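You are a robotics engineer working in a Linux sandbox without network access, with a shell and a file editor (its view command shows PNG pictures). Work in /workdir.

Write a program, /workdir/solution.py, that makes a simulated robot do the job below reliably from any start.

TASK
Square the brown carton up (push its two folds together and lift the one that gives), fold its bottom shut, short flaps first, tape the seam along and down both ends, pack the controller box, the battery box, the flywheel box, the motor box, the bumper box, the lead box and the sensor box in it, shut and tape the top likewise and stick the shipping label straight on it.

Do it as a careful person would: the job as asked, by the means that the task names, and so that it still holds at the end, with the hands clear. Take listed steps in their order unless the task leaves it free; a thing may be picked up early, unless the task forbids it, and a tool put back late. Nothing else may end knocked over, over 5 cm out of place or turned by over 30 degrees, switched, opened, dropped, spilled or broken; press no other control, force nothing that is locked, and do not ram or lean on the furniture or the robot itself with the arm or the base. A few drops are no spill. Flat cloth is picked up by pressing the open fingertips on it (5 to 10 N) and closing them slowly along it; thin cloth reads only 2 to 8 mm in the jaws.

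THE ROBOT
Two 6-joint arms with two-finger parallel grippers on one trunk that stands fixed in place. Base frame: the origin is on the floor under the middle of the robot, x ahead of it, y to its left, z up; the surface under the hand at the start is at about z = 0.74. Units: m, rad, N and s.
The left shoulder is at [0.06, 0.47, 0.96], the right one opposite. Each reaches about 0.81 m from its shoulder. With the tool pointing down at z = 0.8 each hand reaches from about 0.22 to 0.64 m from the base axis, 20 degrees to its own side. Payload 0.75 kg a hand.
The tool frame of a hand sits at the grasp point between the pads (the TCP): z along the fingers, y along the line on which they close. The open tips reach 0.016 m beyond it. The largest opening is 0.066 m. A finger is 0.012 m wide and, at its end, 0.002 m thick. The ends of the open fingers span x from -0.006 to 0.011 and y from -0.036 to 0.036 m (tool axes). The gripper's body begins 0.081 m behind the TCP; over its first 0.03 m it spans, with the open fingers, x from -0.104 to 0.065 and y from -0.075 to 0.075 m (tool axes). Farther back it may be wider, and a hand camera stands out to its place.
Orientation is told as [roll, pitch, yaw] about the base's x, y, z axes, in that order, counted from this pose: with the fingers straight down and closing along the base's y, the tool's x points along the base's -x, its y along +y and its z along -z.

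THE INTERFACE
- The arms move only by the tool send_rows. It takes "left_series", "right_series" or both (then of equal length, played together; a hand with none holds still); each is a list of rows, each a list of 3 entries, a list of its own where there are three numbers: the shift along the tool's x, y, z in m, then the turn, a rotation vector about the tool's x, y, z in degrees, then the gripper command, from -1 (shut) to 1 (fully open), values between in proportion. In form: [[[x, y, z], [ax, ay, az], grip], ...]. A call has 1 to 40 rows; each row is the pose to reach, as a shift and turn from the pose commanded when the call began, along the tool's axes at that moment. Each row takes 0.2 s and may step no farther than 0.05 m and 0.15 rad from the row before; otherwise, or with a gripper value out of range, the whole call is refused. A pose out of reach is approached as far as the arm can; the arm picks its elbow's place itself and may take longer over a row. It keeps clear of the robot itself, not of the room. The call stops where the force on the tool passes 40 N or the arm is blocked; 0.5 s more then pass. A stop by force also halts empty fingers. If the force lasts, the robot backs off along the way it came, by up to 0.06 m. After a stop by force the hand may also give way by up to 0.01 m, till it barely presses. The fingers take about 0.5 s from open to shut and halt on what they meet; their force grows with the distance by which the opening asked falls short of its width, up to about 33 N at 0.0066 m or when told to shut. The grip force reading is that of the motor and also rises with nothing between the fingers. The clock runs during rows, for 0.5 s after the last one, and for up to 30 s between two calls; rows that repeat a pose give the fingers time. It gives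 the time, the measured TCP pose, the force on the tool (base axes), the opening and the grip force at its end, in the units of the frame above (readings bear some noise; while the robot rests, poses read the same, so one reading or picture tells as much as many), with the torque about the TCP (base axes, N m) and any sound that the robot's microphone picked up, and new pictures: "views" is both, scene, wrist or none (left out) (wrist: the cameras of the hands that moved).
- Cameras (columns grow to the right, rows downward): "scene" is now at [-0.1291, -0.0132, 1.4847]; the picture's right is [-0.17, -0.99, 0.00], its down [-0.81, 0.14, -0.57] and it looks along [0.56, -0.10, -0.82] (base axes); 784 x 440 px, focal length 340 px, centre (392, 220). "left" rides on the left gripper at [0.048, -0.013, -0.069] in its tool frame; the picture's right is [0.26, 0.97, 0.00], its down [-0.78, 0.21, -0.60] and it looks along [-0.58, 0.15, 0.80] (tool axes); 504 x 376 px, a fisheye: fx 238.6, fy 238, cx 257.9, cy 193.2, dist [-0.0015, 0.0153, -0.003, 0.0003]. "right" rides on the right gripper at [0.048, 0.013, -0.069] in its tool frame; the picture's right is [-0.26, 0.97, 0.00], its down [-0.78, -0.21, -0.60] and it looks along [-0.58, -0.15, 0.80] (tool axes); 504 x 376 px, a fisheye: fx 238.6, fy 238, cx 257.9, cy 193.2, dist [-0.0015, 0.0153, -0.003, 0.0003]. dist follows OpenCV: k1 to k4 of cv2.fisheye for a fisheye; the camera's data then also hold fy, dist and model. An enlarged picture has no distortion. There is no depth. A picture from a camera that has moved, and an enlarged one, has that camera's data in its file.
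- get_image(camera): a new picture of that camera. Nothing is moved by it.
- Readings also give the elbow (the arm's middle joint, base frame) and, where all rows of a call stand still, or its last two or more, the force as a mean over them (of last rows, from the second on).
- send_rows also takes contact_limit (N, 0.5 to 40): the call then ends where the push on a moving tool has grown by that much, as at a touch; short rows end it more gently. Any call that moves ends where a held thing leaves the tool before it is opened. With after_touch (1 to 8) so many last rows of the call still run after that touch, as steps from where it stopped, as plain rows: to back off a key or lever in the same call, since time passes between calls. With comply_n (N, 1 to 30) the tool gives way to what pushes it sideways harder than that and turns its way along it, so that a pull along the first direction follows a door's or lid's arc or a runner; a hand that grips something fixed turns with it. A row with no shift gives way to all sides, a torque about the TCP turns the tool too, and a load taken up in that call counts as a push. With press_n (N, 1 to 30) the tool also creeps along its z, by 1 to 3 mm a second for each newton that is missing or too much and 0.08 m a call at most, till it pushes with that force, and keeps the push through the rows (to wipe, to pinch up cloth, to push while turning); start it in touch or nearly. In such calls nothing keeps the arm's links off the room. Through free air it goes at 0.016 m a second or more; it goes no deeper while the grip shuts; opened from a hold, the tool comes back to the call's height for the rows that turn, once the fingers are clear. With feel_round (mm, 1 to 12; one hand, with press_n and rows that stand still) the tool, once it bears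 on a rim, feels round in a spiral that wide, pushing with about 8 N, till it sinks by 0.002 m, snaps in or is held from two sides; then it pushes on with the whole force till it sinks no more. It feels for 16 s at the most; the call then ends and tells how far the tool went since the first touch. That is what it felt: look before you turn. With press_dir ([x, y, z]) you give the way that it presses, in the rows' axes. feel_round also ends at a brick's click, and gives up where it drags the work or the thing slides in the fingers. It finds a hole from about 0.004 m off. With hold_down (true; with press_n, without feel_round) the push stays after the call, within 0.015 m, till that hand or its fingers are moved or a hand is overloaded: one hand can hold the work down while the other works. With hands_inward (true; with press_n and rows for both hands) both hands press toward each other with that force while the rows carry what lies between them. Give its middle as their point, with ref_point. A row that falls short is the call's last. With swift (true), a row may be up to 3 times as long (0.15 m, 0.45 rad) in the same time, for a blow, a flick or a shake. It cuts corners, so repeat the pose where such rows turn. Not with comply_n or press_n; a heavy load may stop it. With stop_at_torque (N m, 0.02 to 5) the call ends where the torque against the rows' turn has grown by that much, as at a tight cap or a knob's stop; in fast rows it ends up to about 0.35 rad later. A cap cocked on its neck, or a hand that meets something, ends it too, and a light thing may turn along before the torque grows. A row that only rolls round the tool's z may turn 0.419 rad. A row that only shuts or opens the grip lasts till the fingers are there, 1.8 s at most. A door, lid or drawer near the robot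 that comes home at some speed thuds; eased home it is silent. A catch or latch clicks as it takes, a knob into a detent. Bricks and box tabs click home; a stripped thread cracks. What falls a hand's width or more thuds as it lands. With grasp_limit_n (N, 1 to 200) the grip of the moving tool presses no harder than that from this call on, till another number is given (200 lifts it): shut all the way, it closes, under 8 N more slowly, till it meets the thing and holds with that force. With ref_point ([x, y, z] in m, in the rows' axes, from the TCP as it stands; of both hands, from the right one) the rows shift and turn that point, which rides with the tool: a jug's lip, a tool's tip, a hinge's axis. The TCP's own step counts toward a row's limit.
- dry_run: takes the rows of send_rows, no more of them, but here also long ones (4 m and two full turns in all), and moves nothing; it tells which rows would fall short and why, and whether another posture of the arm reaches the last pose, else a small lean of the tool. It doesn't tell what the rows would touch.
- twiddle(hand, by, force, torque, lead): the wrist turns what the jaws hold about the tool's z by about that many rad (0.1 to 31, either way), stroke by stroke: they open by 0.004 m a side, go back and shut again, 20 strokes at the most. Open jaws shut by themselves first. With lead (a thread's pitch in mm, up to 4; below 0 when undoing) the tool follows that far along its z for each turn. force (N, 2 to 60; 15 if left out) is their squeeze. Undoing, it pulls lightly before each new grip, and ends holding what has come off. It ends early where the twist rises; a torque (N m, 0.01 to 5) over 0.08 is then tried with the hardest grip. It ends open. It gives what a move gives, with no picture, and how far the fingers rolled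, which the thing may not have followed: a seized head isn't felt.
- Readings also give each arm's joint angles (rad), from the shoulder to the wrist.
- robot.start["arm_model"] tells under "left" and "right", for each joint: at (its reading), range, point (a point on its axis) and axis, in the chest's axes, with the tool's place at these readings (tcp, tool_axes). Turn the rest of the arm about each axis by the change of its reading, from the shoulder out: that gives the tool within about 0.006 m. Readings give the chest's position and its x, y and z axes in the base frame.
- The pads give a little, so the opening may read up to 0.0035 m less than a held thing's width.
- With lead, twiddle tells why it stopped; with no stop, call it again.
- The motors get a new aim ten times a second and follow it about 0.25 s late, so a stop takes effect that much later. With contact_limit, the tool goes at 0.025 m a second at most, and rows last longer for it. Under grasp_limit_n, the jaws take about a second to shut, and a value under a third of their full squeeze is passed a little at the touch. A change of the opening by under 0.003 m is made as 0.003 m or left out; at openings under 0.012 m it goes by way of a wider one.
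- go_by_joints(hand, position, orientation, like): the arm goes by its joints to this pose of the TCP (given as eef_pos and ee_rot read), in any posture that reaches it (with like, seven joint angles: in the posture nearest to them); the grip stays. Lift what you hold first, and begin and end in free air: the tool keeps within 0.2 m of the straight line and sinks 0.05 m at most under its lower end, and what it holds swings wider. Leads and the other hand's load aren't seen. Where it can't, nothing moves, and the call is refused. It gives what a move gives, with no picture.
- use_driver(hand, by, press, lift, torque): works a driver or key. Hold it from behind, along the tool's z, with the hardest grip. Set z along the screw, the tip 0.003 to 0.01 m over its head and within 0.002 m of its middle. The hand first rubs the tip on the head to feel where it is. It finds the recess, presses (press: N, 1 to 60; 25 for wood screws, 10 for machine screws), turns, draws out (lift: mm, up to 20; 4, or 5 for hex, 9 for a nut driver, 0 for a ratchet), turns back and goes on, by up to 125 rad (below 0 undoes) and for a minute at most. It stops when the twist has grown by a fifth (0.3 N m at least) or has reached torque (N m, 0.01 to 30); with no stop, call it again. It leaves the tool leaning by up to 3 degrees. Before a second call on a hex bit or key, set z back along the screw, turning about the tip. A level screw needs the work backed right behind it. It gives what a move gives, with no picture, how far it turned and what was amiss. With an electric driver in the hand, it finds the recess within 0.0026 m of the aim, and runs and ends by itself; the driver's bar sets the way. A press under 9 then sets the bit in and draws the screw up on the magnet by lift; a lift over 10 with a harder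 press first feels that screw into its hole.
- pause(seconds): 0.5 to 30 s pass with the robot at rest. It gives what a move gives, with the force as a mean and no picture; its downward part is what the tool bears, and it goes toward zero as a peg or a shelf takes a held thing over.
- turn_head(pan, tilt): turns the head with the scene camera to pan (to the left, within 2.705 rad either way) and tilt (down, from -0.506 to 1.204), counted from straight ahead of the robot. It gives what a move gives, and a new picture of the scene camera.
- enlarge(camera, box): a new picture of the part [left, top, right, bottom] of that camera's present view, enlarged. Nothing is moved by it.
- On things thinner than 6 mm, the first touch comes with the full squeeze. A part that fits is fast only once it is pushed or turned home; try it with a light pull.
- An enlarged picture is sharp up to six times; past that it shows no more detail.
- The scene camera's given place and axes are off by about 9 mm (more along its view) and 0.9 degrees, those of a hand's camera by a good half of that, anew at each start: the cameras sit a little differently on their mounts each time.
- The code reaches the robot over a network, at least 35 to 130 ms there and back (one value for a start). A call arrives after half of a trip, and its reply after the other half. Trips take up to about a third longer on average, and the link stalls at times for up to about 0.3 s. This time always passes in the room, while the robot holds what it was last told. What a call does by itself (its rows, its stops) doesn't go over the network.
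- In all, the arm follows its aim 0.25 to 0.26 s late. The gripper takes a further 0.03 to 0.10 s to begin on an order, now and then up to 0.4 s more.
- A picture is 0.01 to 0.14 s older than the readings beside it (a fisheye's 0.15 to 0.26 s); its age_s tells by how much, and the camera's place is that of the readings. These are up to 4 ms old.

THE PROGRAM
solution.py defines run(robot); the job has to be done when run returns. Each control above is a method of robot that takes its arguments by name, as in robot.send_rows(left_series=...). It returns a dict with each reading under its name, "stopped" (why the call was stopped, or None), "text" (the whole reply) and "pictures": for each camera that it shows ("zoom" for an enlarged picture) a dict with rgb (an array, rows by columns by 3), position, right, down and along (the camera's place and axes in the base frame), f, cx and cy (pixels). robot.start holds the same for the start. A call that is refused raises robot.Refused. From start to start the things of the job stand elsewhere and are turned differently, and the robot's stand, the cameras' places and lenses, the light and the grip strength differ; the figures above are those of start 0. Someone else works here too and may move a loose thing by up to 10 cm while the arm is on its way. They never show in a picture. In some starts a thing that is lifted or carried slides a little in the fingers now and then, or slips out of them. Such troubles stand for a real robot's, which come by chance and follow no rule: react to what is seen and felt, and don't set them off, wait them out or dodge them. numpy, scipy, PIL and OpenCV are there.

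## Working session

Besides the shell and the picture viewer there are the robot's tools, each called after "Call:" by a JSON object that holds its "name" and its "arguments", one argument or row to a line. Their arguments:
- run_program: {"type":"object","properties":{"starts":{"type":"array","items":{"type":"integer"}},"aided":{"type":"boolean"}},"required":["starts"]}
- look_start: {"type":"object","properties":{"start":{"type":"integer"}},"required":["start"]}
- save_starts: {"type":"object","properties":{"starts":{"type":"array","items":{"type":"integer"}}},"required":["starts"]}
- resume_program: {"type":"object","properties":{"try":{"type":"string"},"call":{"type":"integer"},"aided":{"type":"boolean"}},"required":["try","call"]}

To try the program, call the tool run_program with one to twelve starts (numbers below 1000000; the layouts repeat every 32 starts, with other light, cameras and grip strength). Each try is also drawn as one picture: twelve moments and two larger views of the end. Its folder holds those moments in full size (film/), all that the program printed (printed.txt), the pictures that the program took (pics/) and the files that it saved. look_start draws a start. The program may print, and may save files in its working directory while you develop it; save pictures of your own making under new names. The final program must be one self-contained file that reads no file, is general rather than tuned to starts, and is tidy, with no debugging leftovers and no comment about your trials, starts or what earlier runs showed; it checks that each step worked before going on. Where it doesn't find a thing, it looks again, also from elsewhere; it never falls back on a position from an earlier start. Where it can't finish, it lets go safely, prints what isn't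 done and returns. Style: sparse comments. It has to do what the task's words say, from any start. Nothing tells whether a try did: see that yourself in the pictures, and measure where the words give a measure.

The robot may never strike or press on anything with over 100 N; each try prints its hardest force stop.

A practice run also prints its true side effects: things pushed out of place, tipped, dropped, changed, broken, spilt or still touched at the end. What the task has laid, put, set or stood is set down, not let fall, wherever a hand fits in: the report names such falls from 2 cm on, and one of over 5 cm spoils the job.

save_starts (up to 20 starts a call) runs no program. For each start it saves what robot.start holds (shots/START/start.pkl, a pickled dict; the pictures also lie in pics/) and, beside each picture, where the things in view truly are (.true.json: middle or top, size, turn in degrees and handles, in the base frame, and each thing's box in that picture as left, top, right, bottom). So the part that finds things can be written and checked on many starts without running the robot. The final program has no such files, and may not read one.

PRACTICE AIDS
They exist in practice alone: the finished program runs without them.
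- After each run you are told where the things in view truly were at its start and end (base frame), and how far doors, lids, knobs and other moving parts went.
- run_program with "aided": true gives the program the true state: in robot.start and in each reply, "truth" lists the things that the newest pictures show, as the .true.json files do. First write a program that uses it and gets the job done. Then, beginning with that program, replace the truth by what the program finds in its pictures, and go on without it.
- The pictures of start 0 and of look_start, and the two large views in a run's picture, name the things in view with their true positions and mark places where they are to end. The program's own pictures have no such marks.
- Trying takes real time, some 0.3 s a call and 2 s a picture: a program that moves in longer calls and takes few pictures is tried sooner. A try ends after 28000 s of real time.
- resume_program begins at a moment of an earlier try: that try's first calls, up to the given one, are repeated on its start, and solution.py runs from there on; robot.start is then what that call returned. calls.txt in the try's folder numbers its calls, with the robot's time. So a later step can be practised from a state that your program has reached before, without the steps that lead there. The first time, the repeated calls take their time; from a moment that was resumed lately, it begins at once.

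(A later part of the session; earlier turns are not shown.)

```bash
cd /workdir && ls && wc -l src/*.py && cat mk.sh && cat l.sh && grep -n "def " src/job2.py
```

```text
ALL
ed.py
exp
fake.py
l.sh
mk.sh
mont.py
off.py
old
pics
plan1.py
rl.py
runs
shots
show.sh
solution.py
src
start0
t1.py
t2.py
t3.py
tools.py
x1.py
x_drop.py
   126 src/base0.py
   534 src/core.py
   133 src/dev.py
   402 src/job.py
   908 src/job2.py
   255 src/paths.py
   486 src/see.py
  2844 total
#!/bin/bash
# mk.sh "step1 step2 ..." [resume.ck] [extra.py]
cd /workdir; cat src/core.py src/see.py src/paths.py src/job.py src/job2.py src/dev.py $3 > solution.py
python3 - "$1" "$2" <<'PY'
import sys,pickle,zlib
f=open('solution.py','a'); f.write('\ndef run(robot): dev_run(robot, %r)\n'%sys.argv[1].split())
if sys.argv[2]:
    b=open(sys.argv[2],'rb').read(); f.write('STATE = %r\n'%b); print('resume',sys.argv[2].split('/')[1],'at call',pickle.loads(zlib.decompress(b))[0])
PY
python3 -m pyflakes solution.py 2>/dev/null | grep -i undefined; python3 -c "compile(open('solution.py').read(),'s','exec')"
#!/bin/bash
# l.sh RUNGLOB [lines] : logs (X exclude, G include, W width)
cd /workdir; for R in $(ls -d runs/${1}*); do echo "== $R"; cut -c1-${W:-170} $R/log.txt | grep -Ev "${X:-^$}" | grep -E "${G:-.}" | tail -${2:-40}; done
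4:    def see_tube(self, shears):
19:    def slide_flat(self):
40:    def touch_table(self, poses):
55:    def open_flat(self, fold, u, force):
68:    def square(self):
81:            def path(h, slide):
108:    def see_carton(self, *states):
119:    def see_flaps(self):
125:    def place(self, carton):
129:    def stands(self, felt):
140:    def stand_up(self, rim=ON_FLAPS):
173:    def drag(self, at, axis, within=0.012):
202:    def shove(self, at, axis, within=0.015):
229:    def approach(self, build, own, cost=None, gap=SHUT):
239:    def crease_short_flaps(self, most):
243:        def path(h, carton, steep):
257:    def turn_flaps(self, plans, first, last):
270:    def let_go(self):
277:    def unhand(self):
284:    def fold_long_flaps(self):
288:        def path(h, carton, *how):
298:    def hold_shut(self, plans):
316:    def close_bottom(self):
329:    def look_for_gun(self, centre, yaw):
332:    def see_gun(self):
341:    def rate_stroke(self, carton, slant):
345:    def can_tape(self, centre, axis, score=1.5):
355:    def taping_station(self):
370:    def bring_to_tape(self):
376:    def holds_gun(self):
379:    def gun_ways(self):
383:    def take_gun(self):
415:    def recover_gun(self):
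430:    def right_gun(self):
466:    def put_gun(self):
492:    def roll(self, along, up, tilt, inward=0.0, down=0.0):
504:    def roll_strip(self, force):
535:    def see_seam(self):
549:    def taped(self, depth):
560:    def hold_taped(self):
573:    def tape_half(self, shut):
598:    def tape_bottom(self):
601:    def tape_top(self):
604:    def turn_round(self):
611:    def lay_down(self):
643:    def turn_upright(self):
646:    def stow(self):
683:    def lies_in_carton(self, name):
688:    def pack_box(self, name):
698:    def pack(self):
706:    def restage(self, name):
714:    def fold_top(self):
718:        def first(h, carton, lean):
721:        def path(h, carton, lean, *how):
741:    def close_top(self):
752:    def see_label(self):
760:    def peel_label(self):
786:    def sight_label(self, profile):
792:    def bring_label(self):
809:    def lay_label(self, pitch, roll):
827:    def dab(self, along, gap=0.034):
832:    def stick_label(self):
853:    def press_label(self):
868:    def stand_clear(self):
872:        def leave(h):
895:def run(robot):
```

```bash
cd /workdir && cat src/paths.py
```

```text
# ------------------------------------------------------------------ where the hands go on the carton

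def leant(toward, degrees, twist=0):
    """Tool axes with the wrist and the tool's x leaning toward a level direction."""
    return frame(leaning(toward, degrees), x=toward) @ rot_z(rad(twist))


def sliding(h, places, lean, twist):
    """Fingertips on top of the flat carton, which they take through these places."""
    def pose(centre, yaw, up=0.0, force=0.0):
        outward = SIDE[h] * heading(yaw)
        return tip_at(centre + 0.12 * outward + (0.014 + up) * EZ, leant(outward, lean, twist), 0.04, -force * EZ)

    return [pose(*places[0], 0.07), pose(*places[0], 0.01), *(pose(*place, 0, 9) for place in places), pose(*places[-1]), pose(*places[-1], 0.05)]


def at_fold(h, fold, u, squeeze, lift=0.0, up=0.0):
    """A shut hand at its fold of the flat carton; `fold` is the left one."""
    if h == "left":
        return tip_at(fold + (squeeze / 2 - 0.004) * u + up * EZ, leant(-u, 27), SHUT)
    return tip_at(fold + (0.42 - squeeze / 2) * u + (0.002 + lift + up) * EZ, leant(-u, 10), SHUT)


def at_corner(h, foot, u, shear):
    """The left hand behind the tube's foot, the right one over its raised corner."""
    squeeze = np.interp(shear, (25, 60, 90, 100), (0.016, 0.008, 0.008, 0))
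    if h == "left":
        return tip_at(foot + 0.003 * EZ + (squeeze / 2 - 0.006) * u, leant(-u, np.interp(shear, (35, 90), (27, 50))), SHUT)
    up = u * np.cos(rad(shear)) + EZ * np.sin(rad(shear))
    R = leant(-u, np.interp(shear, (30, 90, 115), (10, 27, 38)))
    down = np.interp(shear, (70, 97), (0, 0.012)) * unit(up + EZ)
    return tip_at(foot + (0.244 - squeeze / 2) * u + 0.17 * up + 0.008 * EZ + R @ vec(-0.011, 0, 0.014) - down, R, SHUT)


def raising(h, fold, u, first, slide):
    """Poses that take the tube from one angle to square, while its foot slides."""
    shears = np.linspace(first, 90, 8)
    return [at_corner(h, fold + u * slide * (shear - first + 20) / (110 - first), u, shear) for shear in shears]


def standing_up(h, centre, yaw, shear, far, goal, pitch, most):
    """Pinching the near short flaps and tipping the lying carton over its far edge: approach, turn, and leaving."""
    height = np.interp(pitch, (15, 35), (0.058, 0.04))
    ahead = heading(yaw + wrap(goal.axis - yaw, 180) + 90)
    start, end = centre + far * heading(yaw + 90), goal.centre - 0.089 * ahead

    def pose(share, turn, rise, back=0.0, gap=SHUT):
        u = heading(yaw + share * wrap(goal.axis - yaw, 180))
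        v = np.cross(EZ, u)
        grip = (SIDE[h] * 0.122 + (height + 0.085) / np.tan(rad(shear))) * u - (far + 0.112) * v + (0.089 + height) * EZ
        dip = rad(pitch + min(turn, most))
        R = frame(v * np.cos(dip) - EZ * np.sin(dip), y=-u)
        return Pose(start + (end - start) * share + rise * EZ + expm(-u * rad(turn)) @ grip - back * R[:, 2], R, gap)

    lifted = [pose(share, share * most, 0.016) for share in np.linspace(0, 1, 9)]
    return ([pose(0, 0, 0.02, 0.06, 0.055), pose(0, 0, 0.005, 0.045, 0.055), pose(0, 0, 0, 0, 0.055)],
            lifted + [pose(1, most, 0), pose(1, 90, -0.002)], [pose(1, 90, 0, 0.02, 0.045), pose(1, 90, 0, 0.05, 0.045).moved(-0.03 * ahead)])


def short_flap(h, carton, angle, steep=0, reach=0.062, off=0.001):
    side = LEFT if h == "left" else RIGHT
    lean = np.interp(angle, (0, 60, 90, 150), (50, 35, 25, 6)) + steep
    return tip_at(carton.on_flap(side, angle, reach, off), leant(carton.out(side), lean, 180), SHUT)


def long_flap(h, carton, angle, skew, lean, off=0.001):
    """The left hand on the far long flap, the right one on the near one; while they push sideways, they face each other."""
    side, along = FAR if h == "left" else NEAR, 0.032 - SIDE[h] * np.interp(angle, (45, 85), (0, 0.018))
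    R = leant(carton.out(side + skew + (h == "left") * angle / 6), lean + np.interp(angle, (0, 90), (8, 0)))
    return tip_at(carton.on_flap(side, angle, 0.064, off) + along * carton.out(LEFT), R, SHUT if h == "left" else 0.04)


def straddling(carton, up=0.0):
    """The open left hand with a finger on either long flap."""
    return tip_at(carton.at(0.07, 0, 0.007 + up), leant(carton.out(-15), 45), OPEN)


def dragging(carton, centre, axis, first, last, flip):
    """Pinching the near long flap and taking it along; the hand leans in the flap's plane."""
    def pinch(share, up, gap):
        there = carton.toward(centre, axis, share)
        R = frame(leaning(there.out(LEFT), first + share * (last - first)), y=flip * there.out(NEAR))
        return Pose(there.at(0, 0.087, 0.066 + up), R, gap)

    return [pinch(0, 0.05, 0.055), pinch(0, 0, 0.055), *(pinch(k, 0.001, SHUT) for k in np.linspace(0, 1, 5)), pinch(1, 0.06, 0.045)]


# The gun's frame: x along its handle to the nose, z up as it lies, the origin in the handle's middle.
GUN_TOOL = leant(-EX, 36)
GUN_GRIP = vec(0.04, 0, -0.012) - 0.01 * GUN_TOOL[:, 2]
ROLLER = vec(0.232, -0.031, 0)
GUN_BALLS = np.array([(-0.045, 0, 0, 0.022), (0.19, -0.012, 0, 0.03), (0.222, -0.025, 0, 0.026)]
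                     + [(*p[:2], 0, 0.034) for p in disc(0.125, 0.023, 0.027, (0,))[::4]])


def in_hand(points):
    return (points - GUN_GRIP) @ GUN_TOOL


GUN_LOAD = np.c_[in_hand(GUN_BALLS[:, :3]), GUN_BALLS[:, 3]], 4.5, in_hand(vec(0.11, 0.012, 0)), in_hand(ROLLER)


def gun_path(centre, yaw, raised):
    """Down to the lying gun and up again; with the nose raised over the table, the wrist stays bent."""
    axes = rot_z(rad(yaw))
    return [Pose(centre + (0.029 + up) * EZ + axes @ GUN_GRIP, axes @ rot_y(-rad(raised) * up / 0.12) @ GUN_TOOL, 0.056)
            for up in (0.12, 0.045, 0.02, 0, 0.12)]


def by_the_tail(tail, yaw, lean, twist, aside=0):
    R = expm(rad(aside) * heading(yaw)) @ leant(-heading(yaw), lean, twist)
    return Pose(tail - R @ PAD, R, OPEN)


def dangling(centre, yaw, rest, lean, twist, aside, *lift):
    """Down to the gun's tail, and up, toward its nose and toward the robot, till the gun hangs from it."""
    tail = centre + rest[2] * EZ + 0.036 * leaning(heading(yaw), 90 - rest[1])
    grasp = by_the_tail(tail, yaw, lean, twist, aside)
    path = [grasp.moved(0.06 * EZ - 0.07 * grasp.R[:, 2]), grasp.moved(0.02 * EZ - 0.025 * grasp.R[:, 2]), grasp]
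    return path + [grasp.moved((TABLE + 0.4 - tail[2]) * EZ + ahead * heading(yaw) - back * EX) for ahead, back in lift]


def laying_gun(centre, yaw, roll, leans, twist, turn):
    """The hanging gun's nose goes down first; if it then stands on edge, it is tipped toward its proper side."""
    yaw, side = yaw + turn, {90: 1, 270: -1}.get(roll, 0)
    nose, height = centre + 0.245 * heading(yaw), 0.022 if side else 0.029
    path = [by_the_tail(nose + np.cos(angle) * (height * EZ - 0.28 * heading(yaw)) + 0.28 * np.sin(angle) * EZ, yaw, lean, twist)
            for lean, angle in np.linspace((leans[0], np.pi / 2), (leans[1], 0), 10)]
    tipped = Pose(path[-1].p + 0.033 * side * heading(yaw + 90) + 0.02 * abs(side) * EZ, expm(-rad(50) * side * heading(yaw)) @ path[-1].R, OPEN)
    return [path[0].moved(0.09 * EZ), *path, tipped, tipped.moved(0.04 * EZ - 0.07 * tipped.R[:, 2])]


def rolling(carton, along, up, tilt, inward=0.0, down=0.0, twist=0.0):
    """The gun over the seam: its roller's place, its handle's angle from the axis, its push, and its twist in the jaws."""
    t, w = carton.out(LEFT), carton.out(NEAR)
    axes = frame(w, x=-t * np.cos(rad(tilt)) - EZ * np.sin(rad(tilt)))
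    push = -np.sign(along) * inward * t - down * EZ
    return Pose(carton.at(along, 0, up) + 0.0014 * push + axes @ rot_z(-rad(twist)) @ (GUN_GRIP - ROLLER), axes @ GUN_TOOL, SHUT, push)


def tape_stroke(carton, slant):
    """To the right wall, up it, over its edge, and along the seam past its middle. The gun pushes as nearly lengthwise as it can."""
    wall = [(-0.138, up, min(180 - slant, 123 + 480 * (carton.rim + up))) for up in (-0.045, -0.033, -0.021, -0.01, -0.001, 0.006)]
    return ([(-0.17, 0.0, 140), (-0.162, *wall[0][1:])], wall, [(-0.134, 0.02, 150), (-0.124, 0.028, 125), (-0.114, 0.028, 102)],
            [(-0.114, 0.016, 102), (-0.04, 0.016, 109), (0.035, 0.016, 116)], [(0.03, 0.05, 116), (-0.03, 0.16, 124)])


def cornering(h, carton, centre, axis, corner, lean, flip):
    """Open fingers to either side of an upright edge, which they take along; the other hand has the opposite edge."""
    z = leaning(unit((shoulder(h) - carton.centre) * (1, 1, 0)), lean)

    def pose(share, off=0.0, up=0.0):
        there = carton.toward(centre, axis, share)
        out = -SIDE[h] * there.out(corner)
        edge = there.at(0.124 * np.sign(out @ there.out(LEFT)), 0.089 * np.sign(out @ there.out(NEAR)), up - 0.016)
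        return Pose(edge + (off - 0.024) * out, frame(z, y=flip * np.cross(EZ, out)), OPEN)

    return [pose(0, 0.035, 0.07), pose(0, 0.025), *(pose(k) for k in np.linspace(0, 1, 10)), pose(1, 0.025), pose(1, 0.035, 0.07)]


def laying_down(h, carton, centre, axis, lean, twist, first):
    """A pad on either end wall, beside the near wall: lifted there, the carton tips by its own weight. It is set down
    at a slant, so that its flaps' edge stays behind on the table and tips it the rest of the way."""
    start = carton.at(0, 0.069) * (1, 1, 0)

    def pose(share, height, roll, short=0.0, off=0.0, force=24.0):
        along = heading(carton.axis + share * (axis - carton.axis))
        outward = -SIDE[h] * along
        R = expm(along * rad(first + roll)) @ leant(outward, lean, twist)
        pad = start + share * (centre + short * heading(axis + NEAR) - start) * (1, 1, 0) + (TABLE + height) * EZ + (0.124 + off) * outward
        return tip_at(pad - np.sign(R[:, 1] @ outward) * OPEN / 2 * R[:, 1], R, OPEN, -force * outward)

    return ([pose(0, 0.192, 0, 0, 0.06, 0), pose(0, 0.161, 0, 0, 0.02, 0)], [pose(0, 0.161, 0, force=0), pose(0, 0.161, 0)],
            [pose(0, 0.178, 0), pose(0.15, 0.207, 0, 0.06), pose(0.4, 0.238, 5, 0.06), pose(0.7, 0.24, 25, 0.06), pose(1, 0.228, 45, 0.06)],
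            [pose(1, 0.203, 52, 0.045), pose(1, 0.184, 58, 0.022)] + [pose(1, k, 58) for k in np.arange(0.167, 0.14, -0.005)],
            [pose(1, 0.162, 58, 0, 0.025, 0), pose(1, 0.19, 50, 0, 0.06, 0)])


def stowing(carton, spot, lean, slide):
    """Down the carton's middle, where the hand has room, and only then along to the box's place."""
    down = box_grasp(spot, 0, lean, 0, slide)
    along = (down.p - carton.centre) @ carton.out(LEFT)

    def pose(share, z, start_lean=12):
        at = down.p + (1 - share) * (0.004 - along) * carton.out(LEFT)
        return Pose(vec(*at[:2], z), leant(carton.out(LEFT), start_lean + share * (lean - start_lean)), down.gap)

    low = TABLE + (0.102 if along > 0 else 0.085)
    return [pose(0, TABLE + 0.27, 26), pose(0.1, TABLE + 0.16), pose(0.92, max(low, down.p[2] + 0.03)), down.moved(0.02 * EZ), down]


def wedging(carton):
    """The open right hand: one finger folds the right short flap, then both sink between the short flaps' edges."""
    R, t = leant(carton.out(NEAR), 15), carton.out(LEFT)
    fold = [carton.on_flap(RIGHT, angle, 0.066, 0.001) + OPEN / 2 * t for angle in range(0, 91, 10)]
    way = [carton.at(-0.125, 0, 0.11), carton.at(-0.115, 0, 0.064), *fold, carton.at(0, 0, -0.01), carton.at(0, 0, -0.028)]
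    return [tip_at(p - 0.008 * carton.out(NEAR), R, OPEN) for p in way]


def pinning(carton, lean):
    """The left hand folds the left short flap, in step with the wedge, and keeps it down from near its crease."""
    R = leant(carton.out(LEFT), lean)
    way = [carton.on_flap(LEFT, 0, 0.06, 0.045), carton.on_flap(LEFT, 0, 0.055, 0.015)]
    way += [carton.on_flap(LEFT, angle, np.interp(angle, (0, 105), (0.055, 0.038)), 0.002) for angle in np.linspace(0, 105, 10)]
    return [tip_at(p, R, SHUT) for p in way + way[-1:] * 2]


def changing_flaps(h, carton, *how):
    """A hand's way from the short flaps to its long flap."""
    start = long_flap(h, carton, 0, *how, off=0.03)
    if h == "left":
        R = leant(carton.out(-20), 41)
        way = [tip_at(carton.at(0.145, 0, 0.065), R, SHUT), tip_at(carton.at(0.16, -0.125, 0.07), R, SHUT)]
    else:
        wedge = wedging(carton)[-1]
        way = [wedge.moved(-0.14 * wedge.R[:, 2]), start.moved(0.055 * EZ)]
    return way + [start]


def pinching(point, ahead, pitch, roll, gap=SHUT):
    """The right hand with one finger over the other, its tips at a point."""
    return tip_at(point, frame(leaning(-ahead, 90 - pitch), y=roll * EZ), gap)


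def peeling(centre, yaw, pitch, roll):
    """To the label's free end, and up with it so that it peels off its backing."""
    ahead = heading(yaw + 90)
    return [pinching(centre + (0.075 + up) * EZ + (on - 0.045) * ahead, ahead, pitch, roll, gap) for on, up, gap in (
        (-0.05, 0.04, 0.03), (-0.03, 0.008, 0.03), (0, 0.005, 0.03), (0.008, 0.035, SHUT), (0.018, 0.075, SHUT), (0, 0.13, SHUT))]


LABEL_LOAD = [(x, 0, z, 0.032) for x in (-0.016, 0.016) for z in (0.035, 0.07, 0.1)]
LABEL_OFF = -0.041


def label_profile(pitch, droop, up=0.0):
    """The held label from the side, with its free end where it belongs: that end, its bend, the fingertips, the held end."""
    end = vec(0.057, up)
    bend = end + 0.069 * heading(180 - droop)[:2]
    return [end, bend, bend + 0.028 * heading(180 - pitch)[:2], bend + 0.045 * heading(180 - pitch)[:2]]


def labelling(spot, axis, pitch, roll):
    """The hanging label's end comes down first, and the hand lays the rest down round it; then the way out."""
    ahead, droop = heading(axis), pitch + 13
    way = [label_profile(pitch, *k)[2] for k in ((droop, 0.05), (droop, 0.016), (droop, 0), (droop - 14, 0), (13, 0), (0, -0.001))]
    poses = [pinching(spot + along * ahead + up * EZ, ahead, pitch, roll) for along, up in way + [(-0.04, 0.013), (-0.085, 0.013), (-0.12, 0.07)]]
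    return poses[:6], [pose.moved(gap=0.012) for pose in poses[6:]]


def dabbing(carton, along, up=0.0, gap=0.034):
    """The left hand's fingertips on the label, one to either side of its middle line."""
    return tip_at(carton.at(along, LABEL_OFF, 0.008 + up), leant(carton.out(-10), 45), gap)
```

```bash
cd /workdir && sed -n 100,330p src/job2.py
```

```text
                tr(rig, "back wall"); rep(rig, "bent", "right")  #D
                rig.move(right=[at_corner("right", foot, u, angle).moved((0.008 + (130 - angle) * 0.0003) * EZ) for angle in range(130, 79, -10)], shift=0.01)
                self.tube = foot + 0.12 * u, yaw, 90
            rig.both(lambda h: [rig.pose(h).moved(SIDE[h] * 0.02 * u + up * EZ) for up in (0.01, 0.08)])
            self.things["flat"] = on_table(self.tube[0], yaw, (0.3, 0.273, 0.18 if self.tube[2] > 10 else 0.012))
            rig.rest(*HANDS)
        raise Failed("the carton will not stay square")

    def see_carton(self, *states):
        """Looks at the standing carton, whose flaps are in one of the states; True if it is where it was."""
        was = self.carton
        view = self.eyes.scene(Block(was.at(), 0, (0.42, 0.56, 0.3)).corners())
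        angles, centre, axis, share = view.find_card(was.shape, states or [was.angles], was.centre, was.axis)
        cmp_carton(self.rig, centre, axis, angles, share)  #D
        if share < 0.3:
            raise Failed("the carton is not to be seen")
        self.place(Carton(centre, axis, was.rim, angles))
        return norm(centre - was.centre) < 0.007 and abs(axis - was.axis) < 3

    def see_flaps(self):
        """Looks at how far the upper flaps are folded; gives the near one's angle, which hardly shows in the outline."""
        upright, folded = ((0, 0, 0), (45, 0, 0), (70, 5, 5), (90, 0, 0), (87, 0, 44)), ((87, 50, 50), (87, 70, 70), (90, 90, 90))
        self.see_carton(*((short, near, short, far) for short, near, far in (upright if self.carton.angles[1] < 30 else folded)))
        return self.carton.angles[1]

    def place(self, carton):
        self.things.pop("flat", None)
        self.carton, self.things["carton"] = carton, carton.block()

    def stands(self, felt):
        """Whether the carton that was being tipped now stands; it is looked at unless the hands have felt that."""
        if felt is None:
            view = self.eyes.scene(cuboid((0.2, 0.62), (-0.36, 0.24), (TABLE, TABLE + 0.28)))
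            up = view.find_card(self.carton.shape, [self.carton.angles], self.carton.centre, self.carton.axis)[3]
            down = view.find_card(functools.partial(tube, far=self.far), [self.tube[2]], *self.tube[:2])[3]
            log("stands", round(up, 2), round(down, 2))  #D
            felt = up >= down
        self.things.pop("flat" if felt else "carton", None)
        return felt

    def stand_up(self, rim=ON_FLAPS):
        """Takes the lying carton by its near short flaps and stands it up, with these on top."""
        rig, goal = self.rig, Carton(*self.station("stand"), rim)
        ways = list(itertools.product((15, 22, 29, 36), (90, 82, 74, 66)))
        for _ in range(4):
            self.see_tube((self.tube[2],))
            plans, goals = rig.agree(lambda h, *how: sum(standing_up(h, *self.tube, self.far, goal, *how), []), ways,
                                     cost=lambda pitch, most: 0.004 * pitch - 0.015 * (most - 90), ignore=("flat",))
            paths = {h: standing_up(h, *self.tube, self.far, goal, *plans[h]) for h in HANDS}
            rig.enter(goals, 0.055)
            if not self.see_tube((self.tube[2],)):
                continue
            rig.both(lambda h: paths[h][0][1])
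            rig.settle(*HANDS)
            if rig.both(lambda h: paths[h][0][2], shift=0.01):
                rig.grip(3, left=SHUT, right=SHUT)
            rep(rig, "pinch")  #D
            if all(0.0012 < rig.width(h) < 0.006 for h in HANDS):
                rig.both(lambda h: paths[h][1], shift=0.012)
                rep(rig, "stood")  #D
                stood = all(0.0012 < rig.width(h) < 0.006 and norm(rig.lag(h)) < 0.02 for h in HANDS)
                rig.grip(2, left=0.045, right=0.045)
                rig.both(lambda h: paths[h][2], shift=0.012)
                self.place(goal)
                rig.rest(*HANDS)
                if self.stands(stood or None):
                    return
            else:
                rig.grip(2, left=0.055, right=0.055)
                rig.both(lambda h: paths[h][0][0], shift=0.012)
                rig.rest(*HANDS)
        raise Failed("the carton cannot be stood up")

    def drag(self, at, axis, within=0.012):
        """Slides the carton along by its near long flap."""
        rig = self.rig
        for _ in range(5):
            self.see_carton()
            carton = self.carton
            if norm((carton.centre - at)[:2]) < within and abs(carton.axis - axis) < 250 * within:
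                return
            rig.rest("left")
            how, q = rig.choose("right", lambda *how: dragging(carton, at, axis, *how), ignore=("carton",),
                                options=itertools.product((-30, -15, 0, 15, 30), (-30, -15, 0, 15, 30), (1, -1)),
                                cost=lambda first, last, flip: 0.003 * (abs(first) + abs(last)) + 0.02 * abs(first - last))
            above, pinch, *way, clear = dragging(carton, at, axis, *how)
            rig.enter({"right": q}, above.gap)
            if not self.see_carton():
                continue
            rig.settle("right")
            if rig.move(right=pinch, shift=0.01):
                rig.grip(3, right=SHUT)
            log("drag", how); rep(rig, "pinch", "right")  #D
            if 0.0012 < rig.width("right") < 0.006:
                rig.move(right=way, shift=0.008, turn=0.04)
                self.place(carton.toward(at, axis))
                above = clear
            rig.grip(2, right=above.gap)
            rig.move(right=above, shift=0.012)
            rig.rest("right")
        raise Failed("the carton cannot be brought to its place")

    def shove(self, at, axis, within=0.015):
        """Slides and turns the shut carton between both hands, by a quarter turn at a time; it trails them a little."""
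        rig = self.rig
        for _ in range(8):
            self.see_carton()
            turn = axis - self.carton.axis
            if norm((self.carton.centre - at)[:2]) < within and abs(turn) < 300 * within:
                return self.place(self.carton.toward(self.carton.centre, self.carton.axis % 180))
            goal = self.carton.axis + turn / np.ceil(abs(turn) / 105 + 0.01) + np.clip(turn, -3.5, 3.5)
            plans, goals = rig.agree(lambda h, *how: cornering(h, self.carton, at, goal, *how), [(45,), (135,), (225,), (315,)],
                                     list(itertools.product((0, 10, 20, 30), (1, -1))), lambda corner, lean, flip: 0.004 * lean, ("carton",))
            rig.enter(goals, OPEN)
            if self.see_carton():
                paths = {h: cornering(h, self.carton, at, goal, *plans[h]) for h in HANDS}
                rig.both(lambda h: paths[h][:2], shift=0.012)
                rig.settle(*HANDS)
                if rig.both(lambda h: paths[h][2:-2], shift=0.006, turn=0.05):
                    rep(rig, "shoved")  #D
                    rig.both(lambda h: paths[h][-2:], shift=0.012)
                    self.place(self.carton.toward(at, goal))
                else:
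                    rig.withdraw(*HANDS, by=0.08)
            rig.rest(*HANDS)
        raise Failed("the carton cannot be brought to its place")

    # -------------------------------------------------------------- flaps

    def approach(self, build, own, cost=None, gap=SHUT):
        """Brings both hands to the start of their paths on the carton; gives each hand's option."""
        for _ in range(4):
            self.see_carton()
            plans, goals = self.rig.agree(lambda h, *how: build(h, self.carton, *how), [()], own, cost, ("carton",))
            self.rig.enter(goals, gap)
            if self.see_carton():
                return plans
        raise Failed("the carton does not stay in its place")

    def crease_short_flaps(self, most):
        """Bends the empty carton's short flaps far inward, so that they spring back to level."""
        rig = self.rig

        def path(h, carton, steep):
            return ([short_flap(h, carton, 0, steep, off=0.045)] + [short_flap(h, carton, a, steep) for a in np.linspace(0, most, 16)])

        plans = self.approach(path, [(-5,), (0,), (5,)], lambda steep: 0.01 * abs(steep))
        paths = {h: path(h, self.carton, *plans[h]) for h in HANDS}
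        rig.both(lambda h: paths[h][0])
        rig.settle(*HANDS)
        if rig.both(lambda h: paths[h][1:], shift=0.008):
            rig.pause(14)
        rep(rig, "creased"); tr(rig, "bottom flap")  #D
        rig.both(lambda h: paths[h][-2:7:-1] + [short_flap(h, self.carton, 45, *plans[h], reach=0.08, off=0.07)], shift=0.012)
        self.place(Carton(self.carton.centre, self.carton.axis, ON_FLAPS, (87, 0, 87, 0)))
        rig.rest(*HANDS)

    def turn_flaps(self, plans, first, last):
        """Folds long flaps, with each soft arm led ahead by as much as it trails; False if one jams."""
        rig, carton = self.rig, self.carton
        for angle in np.linspace(first, last, 1 + int(round((last - first) / 9))):
            inward = {h: long_flap(h, carton, angle, *how, off=-1).p - long_flap(h, carton, angle, *how, off=0).p for h, how in plans.items()}
            lead = {h: max(rig.lag(h) @ inward[h], 0) for h in plans}
            log(f"  flap {angle:.0f} lead", {h: round(k * 1000) for h, k in lead.items()}, truth_of(rig, "front top flap" if carton.rim == UPRIGHT else "front bottom flap"), truth_of(rig, "back top flap" if carton.rim == UPRIGHT else "back bottom flap"))  #D
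            if max(lead.values()) > 0.044 or not rig.move(**{h: long_flap(h, carton, angle, *plans[h], off=-lead[h]) for h in plans}, shift=0.006):
                return False
            if angle > 70 and "right" in plans:
                carton.angles = (87, 50, 87, 50)
        return True

    def let_go(self):
        """Takes both hands off the flaps, up and outward."""
        rig = self.rig
        rig.both(lambda h: [rig.pose(h).moved(k * (0.5 * EZ - rig.pose(h).R[:, 2])) for k in (0.005, 0.07)], shift=0.01)
        rig.rest(*HANDS)
        return False

    def unhand(self):
        """Takes the left hand off the shut flaps."""
        if self.holding:
            self.holding = False
            self.rig.withdraw("left")
            self.rig.rest("left")

    def fold_long_flaps(self):
        """Shuts both long flaps and leaves the left hand on them; False if they jam."""
        rig = self.rig

        def path(h, carton, *how):
            return ([long_flap(h, carton, 0, *how, off=0.045)] + [long_flap(h, carton, a, *how, off=-0.02) for a in range(0, 91, 15)]
                    + [straddling(carton, 0.01)] * (h == "left"))

        plans = self.approach(path, list(itertools.product((0, 15, 30, 45, 60), (41, 49))), lambda skew, lean: 0.004 * skew)
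        rig.both(lambda h: long_flap(h, self.carton, 0, *plans[h], off=0.02))
        rig.settle(*HANDS)
        turns = [{h: plans[h]} for h in HANDS] if self.carton.rim == UPRIGHT else [plans]
        return self.hold_shut(plans) if all(self.turn_flaps(turn, 0, 90) for turn in turns) else self.let_go()

    def hold_shut(self, plans):
        """The left hand takes over both long flaps, and the right one leaves."""
        rig = self.rig
        rep(rig, "long"); tr(rig, "flap")  #D
        rig.pause(6)
        rig.move(left=[long_flap("left", self.carton, 90, *plans["left"], off=0.005), straddling(self.carton, 0.01)], shift=0.008)
        rig.bear("left", straddling(self.carton), 12)
        heights = [rig.pose(h).tip[2] - self.carton.at()[2] for h in HANDS]
        rig.move(right=[long_flap("right", self.carton, 90, *plans["right"], off=k) for k in (0.012, 0.09)])
        self.place(Carton(self.carton.centre, self.carton.axis, self.carton.rim, CLOSED))
        rig.rest("right")
        rep(rig, "hold", "left")  #D
        log("heights", np.round(heights, 3))  #D
        was = self.carton
        self.see_carton()
        stayed = norm(self.carton.centre - was.centre) < 0.04 and abs(self.carton.axis - was.axis) < 14
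        return stayed and max(*heights, rig.pose("left").tip[2] - was.at()[2]) < 0.019 or self.let_go()

    def close_bottom(self):
        for most in (154, 160, 165):
            if self.see_flaps() < 30:
                self.drag(*self.station("stand"), 0.05)
                self.crease_short_flaps(most)
                self.drag(*self.taping_station())
            self.bring_to_tape()
            if self.fold_long_flaps():
                return
        raise Failed("the bottom flaps will not shut")

    # -------------------------------------------------------------- tape

    def look_for_gun(self, centre, yaw):
        return self.note_gun(self.eyes.scene(on_table(centre + 0.08 * heading(yaw), 0, (0.5, 0.5, 0.06)).corners()))
```

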